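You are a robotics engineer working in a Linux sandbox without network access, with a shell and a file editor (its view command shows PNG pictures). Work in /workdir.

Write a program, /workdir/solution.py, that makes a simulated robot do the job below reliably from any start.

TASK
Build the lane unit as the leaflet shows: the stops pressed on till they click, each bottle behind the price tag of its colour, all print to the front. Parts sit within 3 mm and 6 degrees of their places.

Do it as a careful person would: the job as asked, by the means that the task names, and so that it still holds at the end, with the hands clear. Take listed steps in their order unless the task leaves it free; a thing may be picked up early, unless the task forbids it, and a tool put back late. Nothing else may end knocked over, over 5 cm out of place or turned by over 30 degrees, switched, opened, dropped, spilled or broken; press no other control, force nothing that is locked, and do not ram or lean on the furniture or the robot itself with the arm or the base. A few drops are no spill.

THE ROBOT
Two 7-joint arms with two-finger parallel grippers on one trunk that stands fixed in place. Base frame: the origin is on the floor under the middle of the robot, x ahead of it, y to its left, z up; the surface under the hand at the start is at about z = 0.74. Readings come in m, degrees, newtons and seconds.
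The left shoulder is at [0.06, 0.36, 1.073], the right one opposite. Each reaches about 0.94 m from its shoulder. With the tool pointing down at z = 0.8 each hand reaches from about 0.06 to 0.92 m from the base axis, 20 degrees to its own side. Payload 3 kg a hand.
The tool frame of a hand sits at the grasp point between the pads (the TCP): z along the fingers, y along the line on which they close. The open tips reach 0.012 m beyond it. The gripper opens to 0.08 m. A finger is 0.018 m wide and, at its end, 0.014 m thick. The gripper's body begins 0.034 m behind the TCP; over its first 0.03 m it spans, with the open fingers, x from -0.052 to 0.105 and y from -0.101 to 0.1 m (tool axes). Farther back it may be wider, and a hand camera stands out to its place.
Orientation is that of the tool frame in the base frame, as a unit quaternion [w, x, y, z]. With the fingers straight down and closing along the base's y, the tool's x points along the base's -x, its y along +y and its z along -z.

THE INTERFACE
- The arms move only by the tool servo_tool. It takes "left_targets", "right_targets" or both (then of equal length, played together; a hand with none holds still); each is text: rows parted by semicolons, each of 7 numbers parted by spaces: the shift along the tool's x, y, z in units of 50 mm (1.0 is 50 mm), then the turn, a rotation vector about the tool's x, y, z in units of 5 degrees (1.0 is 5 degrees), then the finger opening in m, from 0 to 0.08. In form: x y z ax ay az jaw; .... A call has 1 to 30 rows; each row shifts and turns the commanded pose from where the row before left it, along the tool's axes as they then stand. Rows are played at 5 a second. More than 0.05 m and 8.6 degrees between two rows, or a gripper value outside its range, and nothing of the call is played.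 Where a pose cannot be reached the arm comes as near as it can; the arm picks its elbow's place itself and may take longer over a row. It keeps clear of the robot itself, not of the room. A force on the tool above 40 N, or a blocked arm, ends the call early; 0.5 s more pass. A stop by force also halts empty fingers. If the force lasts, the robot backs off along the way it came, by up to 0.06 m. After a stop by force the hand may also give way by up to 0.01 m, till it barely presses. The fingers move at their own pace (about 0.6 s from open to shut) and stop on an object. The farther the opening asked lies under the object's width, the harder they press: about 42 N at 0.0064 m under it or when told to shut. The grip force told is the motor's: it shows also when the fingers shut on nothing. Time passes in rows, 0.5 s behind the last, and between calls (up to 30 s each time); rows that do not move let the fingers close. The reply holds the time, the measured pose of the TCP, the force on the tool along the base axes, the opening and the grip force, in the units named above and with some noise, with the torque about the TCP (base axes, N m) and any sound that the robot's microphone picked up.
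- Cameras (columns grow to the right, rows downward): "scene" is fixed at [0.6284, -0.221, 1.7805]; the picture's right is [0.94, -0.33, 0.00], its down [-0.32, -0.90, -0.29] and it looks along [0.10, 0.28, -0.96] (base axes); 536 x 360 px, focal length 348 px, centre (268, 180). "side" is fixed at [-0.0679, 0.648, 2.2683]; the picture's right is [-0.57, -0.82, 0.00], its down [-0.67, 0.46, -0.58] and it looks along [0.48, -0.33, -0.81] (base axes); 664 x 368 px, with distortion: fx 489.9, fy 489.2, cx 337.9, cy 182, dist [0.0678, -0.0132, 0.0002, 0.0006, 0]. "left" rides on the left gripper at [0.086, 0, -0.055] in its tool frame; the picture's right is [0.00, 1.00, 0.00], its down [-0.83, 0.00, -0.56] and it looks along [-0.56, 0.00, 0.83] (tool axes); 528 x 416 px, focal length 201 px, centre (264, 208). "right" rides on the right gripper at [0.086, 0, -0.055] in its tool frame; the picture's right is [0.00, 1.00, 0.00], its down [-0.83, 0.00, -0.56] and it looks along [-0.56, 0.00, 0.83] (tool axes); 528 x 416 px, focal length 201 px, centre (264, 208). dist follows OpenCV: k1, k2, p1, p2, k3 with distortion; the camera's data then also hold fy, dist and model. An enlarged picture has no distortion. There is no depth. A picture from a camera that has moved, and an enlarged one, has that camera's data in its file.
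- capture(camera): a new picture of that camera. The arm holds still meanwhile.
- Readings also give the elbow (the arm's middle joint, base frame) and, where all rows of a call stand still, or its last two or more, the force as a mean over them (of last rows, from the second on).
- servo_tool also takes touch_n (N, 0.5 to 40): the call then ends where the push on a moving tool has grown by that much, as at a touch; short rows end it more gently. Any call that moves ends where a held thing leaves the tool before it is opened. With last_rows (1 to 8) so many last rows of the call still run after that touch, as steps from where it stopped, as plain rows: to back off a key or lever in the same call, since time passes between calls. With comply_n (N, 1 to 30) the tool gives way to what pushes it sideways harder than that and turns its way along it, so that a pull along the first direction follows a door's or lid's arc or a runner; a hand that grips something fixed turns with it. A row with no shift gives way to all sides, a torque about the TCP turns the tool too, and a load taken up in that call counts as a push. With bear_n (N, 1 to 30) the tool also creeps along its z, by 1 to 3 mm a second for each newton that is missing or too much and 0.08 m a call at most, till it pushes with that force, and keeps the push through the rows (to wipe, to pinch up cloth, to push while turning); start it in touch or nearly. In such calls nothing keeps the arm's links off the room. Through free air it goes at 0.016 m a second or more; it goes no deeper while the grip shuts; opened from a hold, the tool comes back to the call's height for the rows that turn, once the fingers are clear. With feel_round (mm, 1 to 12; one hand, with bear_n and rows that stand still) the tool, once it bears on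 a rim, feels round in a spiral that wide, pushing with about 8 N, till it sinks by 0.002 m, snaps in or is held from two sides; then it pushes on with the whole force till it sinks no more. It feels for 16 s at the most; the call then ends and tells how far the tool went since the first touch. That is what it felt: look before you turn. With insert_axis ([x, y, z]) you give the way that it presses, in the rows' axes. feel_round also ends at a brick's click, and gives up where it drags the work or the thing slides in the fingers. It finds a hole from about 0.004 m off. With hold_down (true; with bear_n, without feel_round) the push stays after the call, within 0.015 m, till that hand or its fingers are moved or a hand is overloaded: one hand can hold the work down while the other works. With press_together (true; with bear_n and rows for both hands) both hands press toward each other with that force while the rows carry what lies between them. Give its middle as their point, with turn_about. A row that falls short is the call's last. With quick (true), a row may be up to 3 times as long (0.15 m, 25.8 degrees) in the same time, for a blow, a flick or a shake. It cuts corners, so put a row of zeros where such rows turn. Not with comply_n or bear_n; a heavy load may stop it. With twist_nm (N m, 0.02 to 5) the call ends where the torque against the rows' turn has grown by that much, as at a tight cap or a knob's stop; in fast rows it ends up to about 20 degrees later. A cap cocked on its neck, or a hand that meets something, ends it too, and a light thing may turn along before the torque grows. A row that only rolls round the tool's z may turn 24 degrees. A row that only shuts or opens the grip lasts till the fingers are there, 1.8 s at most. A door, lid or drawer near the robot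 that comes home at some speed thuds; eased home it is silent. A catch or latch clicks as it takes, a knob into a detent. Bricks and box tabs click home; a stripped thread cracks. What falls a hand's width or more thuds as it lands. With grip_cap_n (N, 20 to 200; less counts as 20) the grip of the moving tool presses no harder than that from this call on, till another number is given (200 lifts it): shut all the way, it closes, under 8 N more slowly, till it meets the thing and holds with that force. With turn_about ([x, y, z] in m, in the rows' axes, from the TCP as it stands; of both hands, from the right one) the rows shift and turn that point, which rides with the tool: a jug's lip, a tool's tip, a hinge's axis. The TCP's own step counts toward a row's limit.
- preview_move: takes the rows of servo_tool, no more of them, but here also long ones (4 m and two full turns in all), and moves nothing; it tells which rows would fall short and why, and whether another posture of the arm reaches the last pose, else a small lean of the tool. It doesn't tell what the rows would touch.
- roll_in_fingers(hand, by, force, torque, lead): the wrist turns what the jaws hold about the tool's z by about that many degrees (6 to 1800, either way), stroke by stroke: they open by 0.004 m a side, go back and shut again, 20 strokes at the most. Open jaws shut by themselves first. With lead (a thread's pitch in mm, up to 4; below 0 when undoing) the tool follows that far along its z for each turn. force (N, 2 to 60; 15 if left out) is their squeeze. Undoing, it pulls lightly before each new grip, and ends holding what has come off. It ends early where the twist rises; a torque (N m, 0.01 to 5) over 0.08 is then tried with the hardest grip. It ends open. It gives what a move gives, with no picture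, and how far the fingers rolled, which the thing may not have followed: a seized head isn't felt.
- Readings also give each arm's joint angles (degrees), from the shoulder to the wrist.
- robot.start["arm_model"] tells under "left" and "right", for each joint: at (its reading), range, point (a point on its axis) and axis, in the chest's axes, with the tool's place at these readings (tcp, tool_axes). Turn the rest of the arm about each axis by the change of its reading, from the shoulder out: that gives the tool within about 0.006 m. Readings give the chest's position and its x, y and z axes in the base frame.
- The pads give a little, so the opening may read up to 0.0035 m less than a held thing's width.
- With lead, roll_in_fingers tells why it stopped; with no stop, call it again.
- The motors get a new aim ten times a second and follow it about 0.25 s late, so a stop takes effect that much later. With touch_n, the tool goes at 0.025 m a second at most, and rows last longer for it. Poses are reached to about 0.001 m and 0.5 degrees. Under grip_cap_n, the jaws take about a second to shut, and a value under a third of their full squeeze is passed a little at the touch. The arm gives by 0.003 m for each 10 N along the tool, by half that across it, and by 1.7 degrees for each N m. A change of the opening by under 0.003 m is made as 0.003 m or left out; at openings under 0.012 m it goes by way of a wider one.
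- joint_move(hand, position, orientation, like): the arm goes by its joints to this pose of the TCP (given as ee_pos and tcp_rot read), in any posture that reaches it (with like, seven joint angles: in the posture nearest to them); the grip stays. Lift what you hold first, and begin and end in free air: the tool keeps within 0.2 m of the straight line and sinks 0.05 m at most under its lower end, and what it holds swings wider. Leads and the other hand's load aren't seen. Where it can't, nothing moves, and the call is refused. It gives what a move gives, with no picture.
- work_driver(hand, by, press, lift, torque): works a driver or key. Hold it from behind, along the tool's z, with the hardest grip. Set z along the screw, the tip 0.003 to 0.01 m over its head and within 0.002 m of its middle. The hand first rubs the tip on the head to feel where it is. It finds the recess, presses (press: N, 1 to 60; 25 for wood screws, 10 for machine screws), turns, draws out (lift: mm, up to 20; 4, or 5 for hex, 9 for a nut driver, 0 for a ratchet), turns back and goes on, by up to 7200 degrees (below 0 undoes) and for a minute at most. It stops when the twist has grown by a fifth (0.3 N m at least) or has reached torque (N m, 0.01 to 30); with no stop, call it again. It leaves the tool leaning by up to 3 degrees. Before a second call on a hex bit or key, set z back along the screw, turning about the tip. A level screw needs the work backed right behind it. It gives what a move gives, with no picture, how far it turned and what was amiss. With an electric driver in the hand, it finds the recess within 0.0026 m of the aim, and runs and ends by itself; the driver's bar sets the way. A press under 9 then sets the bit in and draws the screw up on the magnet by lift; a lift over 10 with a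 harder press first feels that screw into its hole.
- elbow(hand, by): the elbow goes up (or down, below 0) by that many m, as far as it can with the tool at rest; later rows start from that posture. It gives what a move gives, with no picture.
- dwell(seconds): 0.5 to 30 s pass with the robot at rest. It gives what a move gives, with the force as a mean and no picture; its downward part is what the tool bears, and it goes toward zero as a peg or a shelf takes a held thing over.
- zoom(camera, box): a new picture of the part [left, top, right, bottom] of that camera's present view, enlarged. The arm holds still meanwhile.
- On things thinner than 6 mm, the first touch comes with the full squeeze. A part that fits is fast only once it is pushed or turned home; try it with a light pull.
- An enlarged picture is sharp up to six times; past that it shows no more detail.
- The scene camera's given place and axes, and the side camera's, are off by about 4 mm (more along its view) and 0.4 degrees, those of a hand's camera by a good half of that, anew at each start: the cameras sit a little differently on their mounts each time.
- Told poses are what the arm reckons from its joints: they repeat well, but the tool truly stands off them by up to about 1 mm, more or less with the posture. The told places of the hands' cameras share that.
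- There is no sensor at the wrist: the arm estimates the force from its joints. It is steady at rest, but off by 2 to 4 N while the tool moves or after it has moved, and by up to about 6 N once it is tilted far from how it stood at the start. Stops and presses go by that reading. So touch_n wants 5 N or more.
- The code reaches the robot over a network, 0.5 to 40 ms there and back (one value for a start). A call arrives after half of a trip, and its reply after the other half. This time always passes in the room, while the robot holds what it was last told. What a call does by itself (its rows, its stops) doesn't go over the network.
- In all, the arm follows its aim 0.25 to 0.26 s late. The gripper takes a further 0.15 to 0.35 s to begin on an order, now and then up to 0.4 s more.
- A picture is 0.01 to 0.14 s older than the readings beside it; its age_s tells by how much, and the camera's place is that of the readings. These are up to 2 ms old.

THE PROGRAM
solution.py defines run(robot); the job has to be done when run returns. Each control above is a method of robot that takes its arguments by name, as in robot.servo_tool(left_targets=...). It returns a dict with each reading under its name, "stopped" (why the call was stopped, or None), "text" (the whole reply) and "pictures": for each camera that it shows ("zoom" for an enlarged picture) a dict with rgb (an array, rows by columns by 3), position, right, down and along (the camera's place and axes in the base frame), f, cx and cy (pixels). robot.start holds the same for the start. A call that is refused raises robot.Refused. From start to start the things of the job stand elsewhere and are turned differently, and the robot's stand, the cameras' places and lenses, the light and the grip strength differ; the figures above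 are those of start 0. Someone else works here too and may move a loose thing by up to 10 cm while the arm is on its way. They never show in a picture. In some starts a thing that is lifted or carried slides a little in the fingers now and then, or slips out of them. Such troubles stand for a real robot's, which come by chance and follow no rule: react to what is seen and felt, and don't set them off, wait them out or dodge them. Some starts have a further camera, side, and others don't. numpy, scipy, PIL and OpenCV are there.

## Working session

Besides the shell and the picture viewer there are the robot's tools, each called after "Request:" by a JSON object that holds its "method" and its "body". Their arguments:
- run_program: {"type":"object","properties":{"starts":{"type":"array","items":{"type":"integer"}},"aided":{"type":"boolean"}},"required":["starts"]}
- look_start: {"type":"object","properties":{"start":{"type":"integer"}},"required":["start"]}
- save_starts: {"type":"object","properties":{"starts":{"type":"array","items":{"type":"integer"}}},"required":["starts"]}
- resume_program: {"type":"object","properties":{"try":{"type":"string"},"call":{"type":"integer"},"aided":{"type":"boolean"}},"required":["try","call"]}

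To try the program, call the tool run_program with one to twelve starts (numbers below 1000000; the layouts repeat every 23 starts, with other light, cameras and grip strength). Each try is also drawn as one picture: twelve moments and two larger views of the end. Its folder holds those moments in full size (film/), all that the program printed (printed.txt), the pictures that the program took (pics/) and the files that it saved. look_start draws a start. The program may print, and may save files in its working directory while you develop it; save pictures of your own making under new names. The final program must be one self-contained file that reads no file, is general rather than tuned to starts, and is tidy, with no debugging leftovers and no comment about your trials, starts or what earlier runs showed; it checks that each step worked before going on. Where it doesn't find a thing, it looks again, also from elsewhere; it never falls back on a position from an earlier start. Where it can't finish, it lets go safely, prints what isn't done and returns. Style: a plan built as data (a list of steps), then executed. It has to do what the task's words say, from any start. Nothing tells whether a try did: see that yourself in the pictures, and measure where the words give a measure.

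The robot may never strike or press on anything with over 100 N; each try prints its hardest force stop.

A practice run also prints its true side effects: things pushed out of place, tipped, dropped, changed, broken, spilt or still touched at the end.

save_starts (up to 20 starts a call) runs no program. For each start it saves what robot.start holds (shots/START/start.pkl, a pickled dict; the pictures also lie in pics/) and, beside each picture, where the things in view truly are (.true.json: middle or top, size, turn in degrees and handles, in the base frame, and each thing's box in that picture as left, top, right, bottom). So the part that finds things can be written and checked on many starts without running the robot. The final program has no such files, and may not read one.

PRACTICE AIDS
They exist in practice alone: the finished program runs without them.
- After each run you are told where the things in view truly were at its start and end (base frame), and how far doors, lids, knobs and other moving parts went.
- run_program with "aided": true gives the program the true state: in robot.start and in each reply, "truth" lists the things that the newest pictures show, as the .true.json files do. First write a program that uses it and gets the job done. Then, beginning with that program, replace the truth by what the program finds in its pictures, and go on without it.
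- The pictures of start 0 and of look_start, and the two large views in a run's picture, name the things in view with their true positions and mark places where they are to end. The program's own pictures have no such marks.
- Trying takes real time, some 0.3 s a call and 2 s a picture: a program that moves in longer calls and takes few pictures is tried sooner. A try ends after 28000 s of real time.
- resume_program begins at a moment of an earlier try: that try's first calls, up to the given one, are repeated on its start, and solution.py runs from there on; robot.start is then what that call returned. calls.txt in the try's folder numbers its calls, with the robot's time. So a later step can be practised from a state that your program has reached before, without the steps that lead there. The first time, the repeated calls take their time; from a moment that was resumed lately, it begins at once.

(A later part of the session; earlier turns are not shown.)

```bash
cd /workdir && cat src/g_cell.py src/h_steps.py
```

```text
# ---------------------------------------------------------------- handling

SIDES = ((10, 170), (50, 200), (-15, 300), (80, 120), (20, 420))      # azimuths and distances from the middle


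def around(point, reach):
    return point + reach * np.vstack([np.eye(3), -np.eye(3)]) * [1, 1, 0.4]


@dataclass
class Entry:
    """How a held part stands to its place on the base."""
    arm: Arm
    base: Thing
    seat: np.ndarray
    slant: np.ndarray = field(default_factory=lambda: np.eye(4))

    def tip(self, degrees, inset):
        """Makes a long part go in with the corner on the hand's side first, this far from the end of its slot."""
        side = np.sign(inv(self.arm.grip)[1, 3] + 10 * self.arm.side)
        corner = side * self.arm.load.shape.high[1] * Y
        self.slant = shift(-side * inset * Y) @ turn_about(corner, -side * degrees * X)

    def tool(self, height):
        return raised(self.base.pose @ self.seat, height) @ self.slant @ inv(self.arm.grip)

    def offsets(self):
        corners = self.arm.load.shape.corners
        return apply(inv(self.base.pose @ self.seat) @ self.arm.load.pose - self.slant, corners[corners[:, 2] < 1])

    def height(self):
        return self.offsets()[:, 2].max()

    def stray(self):
        return np.abs(self.offsets()[:, :2]).max()


class Cell:
    """Both arms at work on the scene."""

    def __init__(self, robot):
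        self.arms = left, right = Arm(robot, "left"), Arm(robot, "right")
        left.other, right.other = right, left
        self.scene = Scene()
        self.planner = Planner(self.scene, self.arms)

    def park(self, arm):
        """Moves a hand aside, by its joints if they are wound or allow no straight way."""
        try:
            if not arm.at(arm.aside):
                arm.follow(self.planner.way(arm, arm.aside))
            if not arm.wound:
                return
        except Blocked:
            arm.feel(self.planner.aloft(arm, arm.pose, max(arm.pose[2, 3], arm.aside[2, 3])), 15)
        if arm.pose[2, 3] > TABLE + 220:
            arm.swing(arm.aside)

    def go(self, arm, goal):
        """Moves a hand over everything on the table; if need be, the other one makes way and its own arm unwinds."""
        hindrances = [arm.other] * (not arm.other.load)
        hindrances.insert(0 if arm.wound else 1, arm)
        while not arm.at(goal):
            try:
                return arm.follow(self.planner.way(arm, goal))
            except Blocked:
                if not hindrances:
                    raise
                self.park(hindrances.pop(0))

    def go_to_work(self, arm, goal):
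        """The same, with room left in the joints for the moves that follow."""
        if not arm.wound:
            self.go(arm, goal)
        if arm.wound:
            self.park(arm)
            self.go(arm, goal)

    def look_from(self, arm, pose, points=None):
        """A list with the picture from there; empty if the hand cannot get there."""
        try:
            self.go(arm, pose)
        except Blocked:
            return []
        return [arm.look(points)]

    def overview(self, arm):
        """Calibrates an arm's camera over the table and takes its first picture."""
        arm.jaw = 80
        home = shift(680, arm.side * 235, TABLE + 310) @ DOWN
        for lean in (0, 20, -15):
            arm.follow([raised(arm.pose, max(0, home[2, 3] - arm.pose[2, 3])), home @ turn(Y, lean)])
            arm.set_jaw(80)
            if arm.calibrate():
                break
        picture = arm.look()
        spots = grid(200, 10) + [770, home[1, 3], TABLE]
        arm.table_tone = np.median(tones(picture.sample(picture.rgb, spots[picture.shows(spots)])), axis=0)
        picture.table_tone = arm.table_tone
        self.scene.find_top(picture)
        return picture

    def wide_views(self, azimuth, across):
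        """A picture from each free hand, of its own side of the table."""
        return [picture for arm in self.arms if not arm.load for picture in self.look_from(
            arm, viewing(np.array([760, arm.side * across, TABLE]), -arm.side * azimuth, 50, 400))]

    def close_views(self, target, reach, azimuths=(-50, 50, 0)):
        """Pictures of one place from several sides."""
        lookouts = filter(None, (self.planner.lookout(target, azimuth) for azimuth in azimuths))
        return [picture for arm, pose in lookouts for picture in self.look_from(arm, pose, around(target, reach))]

    def survey(self):
        pictures = [self.overview(arm) for arm in self.arms] + self.wide_views(55, 230)
        self.find_base(pictures)
        self.scene.find_leaflet(pictures)
        self.look_for(self.scene.parts, pictures)
        self.scene.note_racks()

    def look_for(self, things, pictures=()):
        """Finds these things in the pictures at hand, or else in new ones from other sides."""
        pictures = list(pictures)
        for side in (None, *SIDES):
            if side:
                pictures = pictures[-2:] + self.wide_views(*side)
            for thing in things:
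                if pictures and (thing.pose is None or not thing.faced and thing.was is None):
                    self.scene.find(thing, pictures)
            if all(thing.pose is not None and (thing.faced or thing.was is not None) for thing in things):
                return

    def find_base(self, pictures=()):
        self.scene.base.lose()
        self.look_for([self.scene.base], pictures)
        if self.scene.base.pose is None:
            raise Trouble("the base is nowhere to be seen")

    def find_again(self, thing, place):
        """Looks for a lost part where it was and then all over the table, till a close look bears it out."""
        scene, pictures = self.scene, []
        hints = near_places(place) if thing.was is not None and distance(thing.was, place) < 120 else []
        for side in SIDES if thing.was is None else (None, *SIDES):
            if side is None:
                pictures = self.close_views(np.append(thing.was[:2, 3], TABLE + 20), 170)
            else:
                pictures = pictures[-2:] + self.wide_views(*side)
            share = scene.find(thing, pictures, hints) if pictures else 0.0
            if share and (side or share < 0.65 or not (thing.resting and thing.faced)):
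                close = self.close_views(thing.middle, thing.shape.extent + 30, (20, -70, 70))
                share = scene.find(thing, close, hints) if close else share
            if share > 0.5:
                return
            thing.pose = None
        raise Trouble("the part is nowhere to be seen")

    def goal(self, kind, seat):
        return Stand(self.scene.base.pose @ seat, (20, 12) if kind is BOARD else (8, 5))

    def watch(self, move, tool):
        target = self.scene.base.pose[:3, 3] * 0.4 + move.end.pose[:3, 3] * 0.6 + 25 * Z
        return self.planner.post(move.arm.other, target, tool, move.grasp.width + 8)

    def reach_for(self, thing, move):
        """Brings a hand over a part and looks; gives the move made to fit, or None if the part is not as expected."""
        scene, arm, tool, before = self.scene, move.arm, move.start.tool(move.grasp.pose), thing.pose
        post = self.watch(move, move.end.pose @ move.grasp.pose) if move.final else arm.other.aside
        self.go(arm.other, post if arm.side * (tool - post)[1, 3] > 280 else arm.other.aside)
        arm.jaw = move.start.rooms[move.grasp][1]
        above = shift(45 * approach(tool)) @ tool
        above = self.planner.aloft(arm, above, max(above[2, 3], TABLE + 130))
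        back = shift(-70 * tool[:3, 2] * [1, 1, 0]) @ above
        if tool[2, 2] < -0.8 or arm.strain(back) == np.inf or gap(hand_shape(arm.jaw), back, scene.obstacles()) < 15:
            back = above
        self.go_to_work(arm, back)
        pictures = [arm.look()]
        near = [part for part in scene.known(thing) if part.loose and distance(part.pose, before) < 200] + [thing]
        for part in near:
            scene.check(part, pictures)
        if any(part.pose is None for part in near) or distance(thing.pose, before) > 10 or angle(thing.pose, before) > 15:
            return None
        self.go(arm, above)
        ends = [None if move.passed else move.end]
        fitted = next(self.planner.moves(thing, ends, self.planner.source(thing)["starts"], [arm], [move.grasp]), None)
        return fitted and replace(move, start=fitted.start)

    def close_on(self, arm, thing, grasp, tool, side):
        """Comes to a grasp from this side and shuts the fingers; backs off if they do not hold the part."""
        before, opening = shift(45 * side) @ tool, arm.jaw
        arm.follow([before], 15)
        arm.settle(before, 1.5)
        met = arm.feel(tool @ shift(0, 0, 3 * grasp.shallow), 7)
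        if not met or grasp.shallow and distance(arm.pose, tool) < 4:
            if not grasp.shallow:
                arm.settle(tool, 0.7, tries=3)
            arm.set_jaw(0)
            if max(grasp.width - 4, 2) < arm.opening < grasp.width + 2.5:
                arm.load, arm.grip, arm.width = thing, inv(grasp.pose), grasp.width
                return
            arm.set_jaw(opening)
        arm.follow([before], 15)
        raise Blocked("the fingers do not get hold of the part")

    def take(self, thing, move):
        arm, tool = move.arm, move.start.tool(move.grasp.pose)
        arm.jaw = opening = move.start.rooms[move.grasp][1]
        self.close_on(arm, thing, move.grasp, tool, approach(tool))
        thing.sunk = 0.0
        lifted = raised(arm.pose, 20 + max(thing.kind.rack, 0 if thing.resting else thing.kind.rim, -arm.height))
        if arm.feel(lifted, 18) and arm.feel(lifted, 12):
            arm.release(opening)
            thing.lose()
            raise Blocked("the part is stuck")

    def balance(self, arm, board, opening):
        """The board stands free only if it is let go quite upright, so the fingers right it till it stays."""
        seat, place = board.seat, arm.pose
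        for _ in range(8):
            arm.release(arm.width + 3)
            arm.rest(2)
            arm.set_jaw(opening)
            arm.rest()
            pictures, freedoms = self.look_at_base(arm, board)
            if not freedoms or self.scene.sits(board, pictures) or board.pose is None:
                return
            fault, back = inv(self.scene.base.pose @ seat) @ board.pose, self.scene.base.pose[:3, 0]
            board.seat = seat
            if np.abs(fault[:3, 3]).max() > 3 or angle(fault, np.eye(4)) > 5:
                return
            place = shift(-0.7 * np.sign(fault[0, 2]) * back) @ place
            arm.settle(place, 0.2, lambda: abs((arm.pose - place)[:3, 3] @ back), gain=1.0)
            arm.set_jaw(0)
        arm.set_jaw(opening)

    def let_go(self, move):
        arm, opening = move.arm, move.end.rooms[move.grasp][1]
        if arm.load.kind is BOARD and move.final:
            self.balance(arm, arm.load, opening)
        else:
            arm.release(opening)
        clear = shift(25 * approach(arm.pose)) @ arm.pose
        arm.follow([clear, self.planner.aloft(arm, clear, arm.pose[2, 3] + 70)], 15)

    def set_down(self, thing, move):
        arm, tool = move.arm, move.end.pose @ move.grasp.pose
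        self.go(arm, raised(tool, 30))
        arm.feel(raised(tool, -5), 7)
        self.let_go(move)
        thing.pose = laid_flat(thing.shape, thing.pose)

    def drag(self, thing, move):
        """Bears on a part with the finger tips and draws it along; it has to be looked for afterwards."""
        arm, tool = move.arm, move.start.tool(move.grasp.pose)
        arm.jaw, others = 0, self.scene.obstacles(thing)
        arm.follow([raised(tool, 15)], 15)
        if arm.feel(raised(tool, -10), 6):
            legs = round(distance(move.start.pose, move.end.pose) / 15)
            leg = shift((move.end.pose - move.start.pose)[:3, 3] / legs)
            for _ in range(legs):
                rows = np.vstack([np.zeros((2, 6)), arm.rows([arm.pose, leg @ arm.pose], 5)])
                if (gap(hand_shape(0), leg @ arm.pose, others) < 1.5
                        or arm.play(rows, bear_n=6, insert_axis=list(-arm.pose[2, :3]))):
                    break
        arm.follow([self.planner.aloft(arm, arm.pose, arm.pose[2, 3] + 70)], 15)
        thing.pose = between(move.start.pose, move.end.pose, 0.7)
        thing.lose()

    def hand_over(self, thing, move):
        giver, taker, grasp = move.arm, move.arm.other, move.passed
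        self.go(giver, move.end.pose @ move.grasp.pose)
        taker.jaw = grasp.width + 14
        self.go_to_work(taker, thing.pose @ grasp.pose @ shift(0, 0, -90))
        giver.rest()
        self.scene.in_hand(thing, [arm.look(around(thing.middle, thing.shape.extent + 20)) for arm in (giver, taker)])
        giver.grip, tool = inv(giver.pose) @ thing.pose, thing.pose @ grasp.pose
        if angle(tool, taker.pose) < 30 and hands_part(thing.kind, Grasp(inv(giver.grip), giver.width), grasp, 3):
            self.close_on(taker, thing, grasp, tool, -tool[:3, 2])
            giver.release(giver.width + 14)
            giver.follow([giver.pose @ shift(0, 0, -90)], 15)
            self.go(giver, giver.aside)

    def look_at_base(self, arm, thing):
        """A picture from each hand of a part at the base, and the freedoms of the base and the cameras in them."""
        under = np.vstack([thing.corners * [1, 1, 0] + [dx, dy, TABLE] for dx, dy in product((-55, 55), repeat=2)])
        pictures = [arm.look(np.vstack([thing.corners, under])),
                    arm.other.look(np.vstack([thing.corners, self.scene.base.corners]))]
        if arm.load:
            thing.pose = arm.pose @ arm.grip
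        return pictures, self.scene.register(pictures)

    def measure(self, arm):
        """Finds how the held part and the base stand to each other; tells whether the base is still there."""
        arm.rest()
        pictures, freedoms = self.look_at_base(arm, arm.load)
        if freedoms:
            self.scene.in_hand(arm.load, pictures, freedoms)
            arm.grip = inv(arm.pose) @ arm.load.pose
        return bool(freedoms)

    def build_in(self, thing, move, seat):
        """Lines a held part up with its place and lowers it home; leaves off if the grasp no longer suits."""
        arm, rim, entry = move.arm, thing.kind.rim, Entry(move.arm, self.scene.base, seat)
        post = self.watch(move, entry.tool(0))
        for attempt in range(5):
            if thing.kind is BOARD:
                entry.tip(6, 4)
            if not attempt:
                self.go_to_work(arm, entry.tool(rim + 35))
                self.go(arm.other, post)
                if arm.feel(entry.tool(rim + 10), 8):
                    arm.follow([raised(arm.pose, 8)])
            if not self.measure(arm):
                arm.follow([self.planner.aloft(arm, arm.pose, arm.pose[2, 3] + 90)], 15)
                return self.find_base()
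            if distance(inv(arm.grip), move.grasp.pose) > 5 or angle(inv(arm.grip), move.grasp.pose) > 5:
                return arm.follow([raised(arm.pose, 20)], 15)
            near = entry.stray() < 2.5
            arm.follow([entry.tool(max(entry.height(), rim + 6))], 15)
            if arm.feel(entry.tool(rim + 3), 8) or not near:
                continue
            arm.settle(entry.tool(rim + 3), 0.3, entry.stray, 8)
            if self.lower(arm, entry):
                thing.seat = seat
                return self.let_go(move)
            arm.feel(raised(arm.pose, rim + 10 - entry.offsets()[:, 2].min()), 18)
        raise Blocked("the part does not go into its place")

    def lower(self, arm, entry):
        """Lowers a part that is lined up, and presses a stop on; tells whether it went home."""
        kind, arm.clicked = arm.load.kind, False
        arm.feel(entry.tool(-5), 6)
        smooth = entry.height() < 2.5
        if entry.height() > 5:
            arm.play(np.zeros((5, 6)), bear_n=8, feel_round=3, insert_axis=list(-arm.pose[2, :3]))
            arm.follow([entry.tool(entry.height())], 15)
            arm.feel(entry.tool(-5), 6)
        if kind is BOARD:
            return entry.height() < 5 and self.level(arm, entry)
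        if kind is not STOP:
            return smooth or entry.height() < 6 and self.measure(arm) and entry.height() < 2.5
        for force in (26, 33):
            if entry.height() < 7 and not arm.clicked:
                arm.press(force)
        return arm.clicked

    def level(self, arm, entry):
        """Draws the board's first corner to the end of the slot and lets the other one down after it."""
        for degrees, inset, height in ((2.6, -1, 10), (0, -1, 9), (0, 0, -5)):
            entry.tip(degrees, inset)
            if arm.feel(entry.tool(height), 7) and height > 0:
                return False
        if entry.height() > 5 or not self.measure(arm) or entry.height() > 2.5:
            return False
        arm.settle(entry.tool(entry.height()), 0.8, tries=3)
        return True

    def confirm(self, arm, thing):
        """Looks whether a part that was just let go sits in its place; a stop has shown that by its click."""
        if thing.kind is not STOP:
            pictures, freedoms = self.look_at_base(arm, thing)
            if freedoms and not self.scene.sits(thing, pictures):
                raise Trouble("the part does not sit in its place")

    def install(self, thing, seat):
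        """Brings a part to its place on the base, by as many grasps as that takes."""
        for _ in range(10):
            for other in self.scene.parts:
                if other is not thing and other.pose is None and other.was is not None:
                    with suppress(Trouble):
                        self.find_again(other, self.scene.base.pose @ seat)
            if thing.pose is None:
                self.find_again(thing, self.scene.base.pose @ seat)
            goal = self.goal(thing.kind, seat)
            move = self.planner.route(thing, goal)
            if thing.kind is not STOP and not any(arm.load for arm in self.arms):
                if in_place(thing, goal.pose, 3.5 if move and move.final else 6):
                    thing.seat = seat
                    return
            if move is None:
                if not any(arm.load for arm in self.arms):
                    thing.lose()
                raise Trouble("no grasp suits the part")
            try:
                self.carry_out(thing, move, seat)
            except Blocked:
                self.planner.spurned.append((thing, move.arm, move.grasp))
                raise
            if thing.seat is not None:
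                return self.confirm(move.arm, thing)
        raise Trouble("the part cannot be brought to its place")

    def carry_out(self, thing, move, seat):
        if move.start:
            move = self.reach_for(thing, move)
            if move is None:
                return
            if not move.grasp.width:
                return self.drag(thing, move)
            self.take(thing, move)
        if move.final:
            self.build_in(thing, move, seat)
        elif move.passed:
            self.hand_over(thing, move)
        else:
            self.set_down(thing, move)

    def inspect(self):
        """Looks the unit over from both sides; parts that are out of place become loose again."""
        scene = self.scene
        pictures = self.close_views(scene.base.middle + 65 * Z, 190, (-45, 45))
        if pictures and scene.register(pictures):
            for part in scene.parts:
                if part.seat is not None and part.kind is not STOP:
                    scene.sits(part, pictures)

    def back_off(self, put_down):
        """Lifts the hands clear after a trouble and, if asked, puts a held part on the table."""
        for arm in self.arms:
            if arm.pose[2, 3] < TABLE + 110:
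                arm.feel(self.planner.aloft(arm, arm.pose, arm.pose[2, 3] + 60 - min(arm.height, 0)), 15)
            move = put_down and arm.load and self.planner.anywhere(arm.load, self.planner.source(arm.load))
            if move:
                self.set_down(arm.load, move)

    def withdraw(self):
        for arm in self.arms:
            self.go(arm, arm.aside)


# ---------------------------------------------------------------- the job

@dataclass(eq=False)
class Step:
    stage: int               # the leaflet's picture; steps of one stage may come in any order
    name: str
    kind: Kind
    colour: str
    seat: np.ndarray         # the part's pose on the base
    price: float = 0.0       # a higher one lets other steps of the stage go first


def make_plan():
    lanes = list(zip(LANES, LANES.values(), ("green", "yellow", "orange")))
    return [*(Step(2, f"{lane} stop", STOP, "black", shift(8.6, y, FLOOR)) for lane, y, _ in lanes),
            *(Step(3, f"{slot} divider", DIVIDER, "white", shift(13.2, y, FLOOR)) for slot, y in SLOTS.items()),
            *(Step(4, f"{colour} tag", TAG, colour, shift(-67, y, FLOOR), 10 * (y == 0)) for _, y, colour in lanes),
            Step(5, "front fence", FENCE, "pale blue", shift(-41, 0, FLOOR)),
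            *(Step(6, f"{colour} bottle", BOTTLE, colour, shift(-21, y, FLOOR), 10 * (y == 0))
              for _, y, colour in lanes),
            Step(7, "back board", BOARD, "teal", shift(67.5, 0, FLOOR))]


def undone(cell, plan):
    return [step for step in plan if not any(part.seat is step.seat for part in cell.scene.parts)]


def next_up(cell, steps, failures):
    """Of the steps of the earliest stage, the one to do now, with the part for it. Strayed parts go first."""
    options = []
    for step, part in product(steps, [arm.load for arm in cell.arms if arm.load] or cell.scene.parts):
        if step.stage == steps[0].stage and (part.kind, part.colour) == (step.kind, step.colour) and part.seat is None:
            goal = cell.goal(step.kind, step.seat)
            move = part.pose is not None and cell.planner.direct(part, goal)
            price = (move.price if move else 200) + step.price
            if part.was is not None:
                price += min(distance(part.was, goal.pose), 120) - 1000
            options.append((price + 100 * failures[step] + 400 * failures[part], step, part))
    return min(options, key=lambda option: option[0])[1:]


def execute(cell, plan):
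    """Works through the plan till a last look finds every part in its place, or a step keeps failing."""
    failures = Counter()
    for _ in range(3):
        while steps := undone(cell, plan):
            if cell.scene.base.pose is None:
                cell.find_base()
            step, part = next_up(cell, steps, failures)
            try:
                cell.install(part, step.seat)
            except Trouble as trouble:
                print(f"{step.name}: {trouble}")
                failures.update([step, part])
                if failures[step] > 7:
                    return
                with suppress(Trouble):
                    cell.back_off(put_down=failures[step] % 2 == 0 and part.kind is not BOARD)
        cell.inspect()
        if not undone(cell, plan):
            return


def run(robot):
    cell, plan = Cell(robot), make_plan()
    for action in (lambda: (cell.survey(), execute(cell, plan)), lambda: cell.back_off(put_down=True), cell.withdraw):
        try:
            action()
        except (Trouble, robot.Refused) as trouble:
            print(trouble)
    left = [step.name for step in undone(cell, plan)]
    print(f"Not done: {', '.join(left)}." if left else "The lane unit is built.")
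```

```bash
cd /workdir && cat src/d_scene.py src/e_arm.py
```

```text
# ---------------------------------------------------------------- what stands where

def on_table(shape, pose, height=0.0):
    return raised(pose, TABLE + height - apply(pose, shape.corners)[:, 2].min())


def laid_flat(shape, pose):
    """The nearest pose in which a shape stands or lies on the table."""
    return on_table(shape, levelled(pose @ shift(shape.middle)) @ shift(-shape.middle))


def near_places(place):
    """A part's place, and how it may stand there if it is not quite home."""
    faults = [np.eye(4), shift(5 * Z), shift(10 * Z), *(turn(axis, 3.5) for axis in (X, -X, Y, -Y))]
    return [place @ fault for fault in faults]


def in_place(part, place, lean=3.5):
    if part.pose is None or np.any(np.abs(apply(part.pose - place, part.shape.middle)) > (4, 3, 3)):
        return False
    fault = rotvec(inv(place) @ part.pose)
    return np.hypot(*fault[:2]) < (1.5 if part.kind is BOARD else lean) and abs(fault[2]) < 5


def freedom_of(thing, slack):
    """A resting thing may only slide and spin; any other may move every way."""
    held_back = 0.02 if thing.resting else slack
    return Freedom(thing, shift(thing.middle), (slack, slack, held_back, held_back, held_back, slack))


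class Scene:
    """The things on the table, as the pictures have shown them."""

    def __init__(self):
        self.base, self.leaflet = Thing(BASE, "slate"), Thing(LEAFLET, "white")
        self.parts = [Thing(BOARD, "teal"), Thing(FENCE, "pale blue"),
                      *(Thing(kind, colour) for kind in (BOTTLE, TAG) for colour in ("orange", "yellow", "green")),
                      *(Thing(STOP, "black") for _ in LANES), *(Thing(DIVIDER, "white") for _ in SLOTS)]
        self.racks = {}
        self.top = np.array([[np.inf, np.inf], [-np.inf, -np.inf]])      # the table's front right and back left corner

    def known(self, *but):
        for part in self.parts:
            if part.seat is not None:
                part.pose = None if self.base.pose is None else self.base.pose @ part.seat
        things = (self.base, self.leaflet, *self.racks.values(), *self.parts)
        return [thing for thing in things if thing.pose is not None and thing not in but]

    def obstacles(self, *but):
        return bodies(self.known(*but))

    def note_racks(self):
        self.racks |= {part: Thing(part.kind.holder, "table", part.pose) for part in self.parts if part.sunk}

    def find_top(self, picture):
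        """Adds what a picture shows of the table top to its extent."""
        spots = grid(900, 10) + [300, 0, TABLE]
        bare = picture.shows(spots) & (picture.sample(picture.mask("table"), spots) > 0.5)
        side = round(np.sqrt(len(spots)))
        bare = cv2.morphologyEx(bare.reshape(side, side).astype(np.uint8), cv2.MORPH_OPEN, np.ones((3, 3), np.uint8))
        patches = cv2.connectedComponents(bare)[1].ravel()
        if patches.any():
            largest = spots[patches == 1 + np.bincount(patches)[1:].argmax(), :2]
            self.top = np.array([np.minimum(self.top[0], largest.min(0)), np.maximum(self.top[1], largest.max(0))])

    def margin(self, points):
        """How far these places lie from the edge of the table."""
        return np.minimum(points[..., :2] - self.top[0], self.top[1] - points[..., :2]).min(axis=-1)

    def find_leaflet(self, pictures):
        behind = self.base.pose[:3, 3] + 230 * X
        poses = [shift(behind + y * Y) @ turn(Z, yaw) for y, yaw in product((-200, 0, 200), range(-36, 37, 4))]
        score, pose = search(pictures, self.leaflet, poses, grid(144, 12), self.known(self.leaflet), 9)[0]
        if score > 100:
            self.leaflet.pose = pose
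            fit([freedom_of(self.leaflet, 10)], pictures, self.known(), (12, 8, 5), rough=True)

    def seeds(self, thing, pictures, others):
        """Places on the table where a patch of the right colour and size is unaccounted for."""
        sides = np.sort(thing.shape.high - thing.shape.low)
        found = []
        for picture in pictures:
            for pixel, area in zip(*picture.blobs(thing, others)):
                where = picture.at_height(pixel, TABLE + min(thing.shape.middle[2], 75))
                area = area * picture.grain(where) ** 2
                if 0.4 * min(sides[0], 26) * sides[1] < area < 4 * sides[1] * sides[2] and self.margin(where) > 0:
                    found.append((area, where))
        return [where for _, where in sorted(found, key=lambda item: -item[0])[:6]]

    def standing(self, thing, pictures, others):
        """Likely poses of a thing that rests as it comes."""
        shape, trials = thing.shape, []
        reach = 12 + shape.extent / 4
        step = max(2.5, reach / 8)
        for where, rest in product(self.seeds(thing, pictures, others), (np.eye(4), *thing.kind.rests)):
            poses = [on_table(shape, shift(where) @ turn(Z, yaw) @ rest @ shift(-shape.middle),
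                              RACK_FLOOR if thing.sunk else 0) for yaw in range(-90, 270, 10)]
            trials += search(pictures, thing, poses, grid(reach, step), others, 0.5 * step)
        return distinct((pose for _, pose in sorted(trials, key=lambda trial: -trial[0])), 6)

    def fallen(self, thing, pictures, others):
        """Likely poses, in any attitude, of a part around the place where it was lost."""
        gains = [picture.evidence(thing, others) for picture in pictures]
        ground = grid(300, 6) + [*thing.was[:2, 3], TABLE]
        spots = ground[self.margin(ground) > 0, None] + np.outer(np.arange(2, 50 + thing.shape.extent / 2, 6), Z)
        votes = sum(picture.sample(gain, spots) for picture, gain in zip(pictures, gains))
        if votes.max() < 0.5:
            return []
        return distinct(tumble(pictures, gains, thing.kind, spots[votes > 0.7 * votes.max()]), 6)

    def judge(self, thing, pictures, pose, rough):
        """Fits a thing from this pose on; gives the merit of the result, and that pose."""
        thing.pose = pose
        others = self.known(thing)
        if rough:
            fit([freedom_of(thing, 10)], pictures, others, (6, 4, 2.5), rough=True)
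        fit([freedom_of(thing, 3)], pictures, others, (2.5, 2.0, 1.2, 0.8))
        matched, length = support(pictures, thing, self.known(thing))
        gap = min(clearance(thing.shape, thing.pose, self.obstacles(thing)), thing.corners[:, 2].min() - TABLE)
        doubt = 0.35 - 0.05 * (thing.resting + (not rough)) + 0.03 * max(abs(gap) - 2, 0) * (not thing.sunk)
        return (matched - doubt * length if length > 2.5 * thing.shape.extent else -np.inf), thing.pose

    def share(self, thing, pictures):
        """How much of a thing's visible contour the pictures bear out."""
        matched, length = support(pictures, thing, self.known(thing))
        return matched / max(length, 1)

    def find(self, thing, pictures, hints=()):
        """Looks for a thing at the hints and all over the pictures; tells how well they bear out the best place."""
        before, thing.pose, rack = thing.pose, None, self.racks.get(thing)
        thing.sunk = thing.kind.rack if rack is None and thing.was is None else 0.0
        others = self.known(thing)
        guesses = self.standing(thing, pictures, others)
        if thing.was is not None and thing.kind.grips:
            guesses += [thing.was, *self.fallen(thing, pictures, others)]
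        trials = [self.judge(thing, pictures, pose, True) for pose in guesses]
        hints = [pose for pose in (*hints, before, rack and rack.pose) if pose is not None]
        hints += [laid_flat(thing.shape, pose) for _, pose in trials if not thing.sunk]
        trials += [self.judge(thing, pictures, pose, False) for pose in hints]
        merit, thing.pose = max(trials, key=lambda trial: trial[0], default=(0, None))
        if merit <= 0:
            thing.pose = None
            thing.lose()
            return 0.0
        if before is None or angle(before, thing.pose) > 30:
            thing.faced = False
        self.face(thing, pictures, next(pose for pose in (before, thing.was, np.eye(4)) if pose is not None))
        share, flat = self.share(thing, pictures), laid_flat(thing.shape, thing.pose)
        if (not thing.sunk and angle(thing.pose, flat) < 15 and distance(thing.pose, flat) < 8
                and clearance(thing.shape, flat, self.obstacles(thing)) > 4):
            thing.pose = flat
        return share

    def seek(self, thing, pictures, expected):
        """Looks further for a thing that shows badly where it is expected; unless it is there, it counts as lost."""
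        thing.pose = thing.was = expected
        if self.find(thing, pictures) and distance(thing.pose, expected) > 6:
            thing.pose = expected
            thing.lose()

    def check(self, thing, pictures):
        """Makes sure that a thing in view is where it was, or finds where it is now."""
        before = thing.pose
        merit, thing.pose = max((self.judge(thing, pictures, before, rough) for rough in (False, True)),
                                key=lambda trial: trial[0])
        if merit == -np.inf:
            thing.pose = before
        elif self.share(thing, pictures) < 0.45:
            self.seek(thing, pictures, before)
        else:
            self.face(thing, pictures, before)
            self.note_racks()

    def face(self, thing, pictures, like):
        """Tells by its print and cap which way round a part is; in doubt, it is like this pose."""
        kind, others = thing.kind, self.known(thing)
        points, normals = kind.shape.skin
        spots, outward, agreement = apply(thing.pose, points), normals @ thing.pose[:3, :3].T, 0.0
        for picture in pictures:
            facing = np.sum(outward * unit(picture.eye - spots), axis=1)
            seen = picture.shows(spots, others) & (facing > 0.2) & (points[:, 2] > thing.sunk)
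            agreement += (picture.sample(picture.mask(thing.colour), spots) - 0.8) * facing * seen
        turns = [turn_about(kind.shape.middle, 180 * axis) for axis in (0 * Z, *kind.twins)
                 if axis[2] or not axis.any() or thing.was is not None]
        scores = np.array([agreement @ kind.plain(turned) for turned in turns])
        likely = [thing.pose @ turned for turned, score in zip(turns, scores) if score > scores.max() - 4]
        thing.pose = min(likely, key=lambda pose: angle(pose, like))
        thing.faced |= len(likely) == 1 or not any(kind.label)

    def register(self, pictures):
        """Fits the base with its parts to the pictures, and the second camera to the first; gives these freedoms."""
        base, cameras, trials = self.base, [picture.pose for picture in pictures], []
        riders = [part for part in self.parts if part.seat is not None and part.kind is not BOTTLE]
        expected = on_table(base.shape, levelled(base.pose))
        for offset in sorted(grid(5, 5), key=np.linalg.norm):
            base.pose = shift(offset) @ expected
            freedoms = [Freedom(base, shift(base.middle), (2, 2, 0.7, 0.1, 0.1, 1), riders)]
            for picture, picture.pose, slack in zip(pictures, cameras, (0.1, 1.0)):
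                freedoms.append(Freedom(picture, picture.tool, (slack, slack, slack, 0.2, 0.2, 0.2)))
            fit(freedoms, pictures, self.known(), (3.0, 2.0, 1.5, 1.0))
            matched, length = sum(edge_support(pictures, thing, self.known(thing)) for thing in (base, *riders))
            trials.append((matched / max(length, 300) - 0.08 * offset.any(), freedoms))
            if trials[0][0] > 0.52:
                break
        share, freedoms = max(trials, key=lambda trial: trial[0])
        for freedom in freedoms:
            freedom.move(freedom.change * (share > 0.4))
        return freedoms if share > 0.4 else None

    def in_hand(self, thing, pictures, freedoms=()):
        """Fits a held part, which may have slid between the pads."""
        tool, expected, others = pictures[0].tool, thing.pose, self.known(thing)
        pivots = [tool @ turn(Y, pivot) @ inv(tool) @ expected for pivot in range(-30, 31, 5)]
        slid = search(pictures, thing, pivots, grid(20, 2, tool[:3, 0], tool[:3, 2]), others)
        trials = []
        for thing.pose, bonus in ((expected, 0.08), (expected, 0.0), (slid[0][1], 0.0), (slid[1][1], 0.0)):
            if not bonus:
                fit([Freedom(thing, tool, thing.kind.play)], pictures, others, (4, 2.5), rough=True)
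            fit([Freedom(thing, tool, thing.kind.play)], pictures, others, (2.5, 1.5, 1.0))
            matched, length = support(pictures, thing, others)
            trials.append((matched - (0.3 - bonus) * length, thing.pose))
        thing.pose = max(trials, key=lambda trial: trial[0])[1]
        self.face(thing, pictures, expected)
        fit([*freedoms, Freedom(thing, tool, thing.kind.play)], pictures, self.known(), (1.0, 0.7, 0.6))

    def sits(self, part, pictures):
        """Tells whether a part that was built in is in its place; one that stands high or leans is loose again."""
        seat, place, trials = part.seat, self.base.pose @ part.seat, []
        if support(pictures, part, self.known(part))[1] < 2.5 * part.shape.extent:
            return True
        part.seat = None
        for rank, pose in enumerate(near_places(place)):
            self.judge(part, pictures, pose, False)
            trials.append((self.share(part, pictures) - 0.12 * bool(rank), part.pose))
        share, part.pose = max(trials, key=lambda trial: trial[0])
        self.face(part, pictures, place)
        if share < 0.36:
            self.seek(part, pictures, place)
        if in_place(part, place):
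            part.seat = seat
        return part.seat is not None


# ---------------------------------------------------------------- one arm and its camera

DOWN = turn(Y, 180)
MOUNT = shift(86, 0, -55) @ turn(Y, -34.22) @ turn(Z, 90)
WRIST, WRIST_OFFSET, UPPER_ARM, FOREARM, REACH = 207.0, 88.0, 327.0, 393.0, 715.0


class Trouble(Exception):
    """A step did not go as planned."""


class Blocked(Trouble):
    """A hand cannot get where it should."""


class Arm:
    def __init__(self, robot, name):
        self.robot, self.name, self.side = robot, name, 1 if name == "left" else -1
        model = robot.start["arm_model"][name]
        self.shoulder = 1000 * (np.array(robot.start["chest position"]) + model["point"][0])
        self.twists, self.easy_joints = np.add(model["range"][-1], (12, -12)), list(model["at"])
        self.load, self.grip, self.width = None, None, 0.0      # the held part, its pose in the tool frame, its width
        self.clicked = self.fell_short = False
        self.read(robot.start)
        self.jaw = round(self.opening)
        self.told_mount = inv(self.pose) @ camera_pose(robot.start["pictures"][name])
        self.told_mount[:3, :3] = MOUNT[:3, :3]
        self.mount, self.table_tone, self.other = MOUNT, None, None
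        self.aside = shift(600, self.side * 450, 1030) @ DOWN

    def read(self, reply):
        w, x, y, z = reply[f"{self.name}_tcp_rot"]
        self.pose = shift(1000 * np.array(reply[f"{self.name}_ee_pos"]))
        self.pose[:3, :3] = Rotation.from_quat([x, y, z, w]).as_matrix()
        self.opening, self.joints = 1000 * reply[f"{self.name}_opening"], reply[f"{self.name}_joint angles"]
        self.clicked |= any(sound in reply.get("text", "").partition("heard:")[2] for sound in ("snap", "click"))

    def call(self, control, **arguments):
        """Works a control and takes note of what both hands report."""
        reply = control(**arguments)
        self.read(reply)
        self.other.read(reply)
        for arm in (self, self.other):
            if arm.load:
                arm.load.pose = arm.pose @ arm.grip
                if arm.opening < 0.4 * arm.width or "left the tool" in (reply["stopped"] or ""):
                    arm.load.lose()
                    arm.load = None
                    raise Trouble("the part slipped out of the fingers")
        return reply

    @property
    def hand(self):
        return hand_shape(round(self.opening)), self.pose

    @property
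    def height(self):
        """Of the hand's lowest point over the table."""
        return apply(self.pose, self.hand[0].corners)[:, 2].min() - TABLE

    def at(self, pose):
        return distance(self.pose, pose) < 2 and angle(self.pose, pose) < 1

    @property
    def wound(self):
        """Whether the first and third joints have turned far against each other, toward their ends."""
        return max(abs(self.joints[0]), abs(self.joints[2])) > 80

    def swing(self, goal):
        """Goes to a pose by the joints, into an easy posture."""
        with suppress(self.robot.Refused):
            self.call(self.robot.joint_move, hand=self.name, position=list(goal[:3, 3] / 1000), like=self.easy_joints,
                      orientation=list(np.roll(Rotation.from_matrix(goal[:3, :3]).as_quat(), 1)))

    def wrist(self, poses):
        """Where the wrist is at these tool poses."""
        axis, inward = poses[..., :3, 2], self.shoulder - poses[..., :3, 3]
        return poses[..., :3, 3] - WRIST * axis + WRIST_OFFSET * unit(np.cross(np.cross(axis, inward), axis))

    def stretch(self, poses):
        return np.linalg.norm(self.wrist(poses) - self.shoulder, axis=-1)

    def wrist_angles(self, poses):
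        """The last three joints' angles at these tool poses, with the elbow up."""
        ahead, stretch = unit(self.wrist(poses) - self.shoulder), self.stretch(poses)[..., None]
        dip = np.arccos(np.clip((FOREARM ** 2 + stretch ** 2 - UPPER_ARM ** 2) / (2 * FOREARM * stretch), -1, 1))
        aside = unit(np.cross(Z, ahead))
        forearm = np.cos(dip) * ahead + np.sin(dip) * np.cross(aside, ahead)
        along_x, along_y, along_z = np.einsum("...ji,...j->i...", poses[..., :3, :3], -forearm)
        roll = np.arctan2(*(np.sum(poses[..., :3, 2] * way, axis=-1) for way in (aside, np.cross(aside, forearm))))
        twist = self.side * np.degrees(np.arctan2(along_y, along_x)) - self.twists.mean()
        return np.degrees(roll), np.degrees(np.arccos(-along_z)), (twist + 180) % 360 - 180 + self.twists.mean()

    def strain(self, poses):
        """A price for holding the tool so; infinite where the arm cannot."""
        (roll, bend, twist), stretch = self.wrist_angles(poses), self.stretch(poses)
        lean = np.degrees(np.arccos(np.clip(-poses[..., 2, 2], -1, 1)))
        price = (np.maximum(stretch - 660, 0) / 12) ** 2 + 3 * np.maximum(stretch - 710, 0) + (lean / 25) ** 2
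        price += (np.maximum(np.abs(roll) - 70, 0) / 20) ** 2 + (np.maximum(25 - bend, 0) / 9) ** 2 + (twist / 70) ** 2
        possible = (stretch < REACH) & (stretch > 280) & (twist > self.twists[0]) & (twist < self.twists[1])
        return np.where(possible & (lean < 110), price, np.inf)

    @staticmethod
    def rows(path, step, swing=8.0):
        poses = [path[0], *along(path, step, swing)]
        return np.array([[*T[:3, 3], *rotvec(T)] for T in inv(poses[:-1]) @ poses[1:]])

    def targets(self, rows):
        lines = (" ".join(f"{v:.5f}" for v in (*row[:3] / 50, *row[3:] / 5, self.jaw / 1000)) for row in rows)
        return {f"{self.name}_targets": ";".join(lines)}

    def can_follow(self, path):
        rows = self.rows([self.pose, *path[:-1:len(path) // 12 + 1], path[-1]], 300, 60)
        return "fall short" not in self.robot.preview_move(**self.targets(rows))["text"]

    def play(self, rows, **options):
        """Plays rows of shifts and turns; gives the reason if they were cut short."""
        for first in range(0, len(rows), 30):
            reply = self.call(self.robot.servo_tool, **self.targets(rows[first:first + 30]), **options)
            self.fell_short = "out of reach" in reply["text"]
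            if reply["stopped"] or self.fell_short and first + 30 < len(rows):
                return reply["stopped"] or "it fell short"
        return None

    def follow(self, path, step=40.0):
        stopped = self.play(self.rows([self.pose, *path], step))
        if stopped or distance(self.pose, path[-1]) > 15:
            raise Blocked(f"the {self.name} arm did not get there: {stopped or 'it fell short'}")

    def settle(self, goal, tolerance, error=None, tries=6, gain=0.6):
        """Corrects the tool's pose till the error is within the tolerance."""
        for _ in range(tries):
            if (error() if error else distance(self.pose, goal) + angle(self.pose, goal)) < tolerance:
                return
            self.follow([between(self.pose, goal, gain)], 15)

    def feel(self, goal, force, step=5.0):
        """Moves toward a pose till the tool meets this force; tells whether it did."""
        ahead = unit((goal - self.pose)[:3, 3])
        if self.play(self.rows([self.pose, goal], step), touch_n=force):
            return True
        held_up = (goal - self.pose)[:3, 3] @ ahead > 2.5 and not self.fell_short
        if held_up:
            self.play(self.rows([goal, self.pose], 15))
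        return held_up

    def press(self, force):
        """Pushes straight down with this force and eases off."""
        self.feel(raised(self.pose, -0.9 * force), force, 2.5)

    def set_jaw(self, opening):
        self.jaw = round(float(np.clip(opening, 0, 80)))
        self.play(np.zeros((1, 6)))

    def release(self, opening):
        self.load = None
        self.set_jaw(opening)

    def rest(self, seconds=0.5):
        self.call(self.robot.dwell, seconds=seconds)

    def snap(self, box=None):
        if box is None:
            return self.robot.capture(camera=self.name)["pictures"][self.name]
        return self.robot.zoom(camera=self.name, box=[int(v) for v in box])["pictures"]["zoom"]

    def calibrate(self):
        """Finds from the open fingers how the camera sits on the hand; tells whether that worked."""
        picture = Picture(self.snap((132, 180, 396, 388)), MOUNT)
        if calibrate(picture, self.opening) < 0.6:
            return False
        self.mount = picture.pose
        return True

    def look(self, points=None):
        """A picture from the hand, enlarged to hold just these points."""
        box, view = None, self.robot.start["pictures"][self.name]
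        if points is not None:
            whole = Picture(view, self.pose @ self.mount)
            uv = np.clip(whole.pixels(points), 0, whole.size)
            size = whole.size * np.clip(1.1 * np.max(np.ptp(uv, axis=0) / whole.size), 1 / 6, 1)
            corner = np.clip((uv.min(0) + uv.max(0) - size) / 2, 0, whole.size - size)
            box = (*corner, *corner + size)
        data = self.snap(box)
        self.pose = camera_pose(data) @ inv(self.told_mount)
        picture = Picture(data, self.pose @ self.mount, [self.hand, self.other.hand], self.table_tone)
        picture.tool = self.pose
        return picture


def viewing(target, azimuth, elevation, reach):
    """The tool pose from which its camera sees a point clear of the fingers; azimuth 0 looks ahead."""
    eye = target - reach * apply(turn(Z, azimuth) @ turn(Y, elevation), X)
    return shift(eye) @ turn(Z, azimuth) @ turn(Y, elevation - 65) @ DOWN @ shift(-MOUNT[:3, 3])
```

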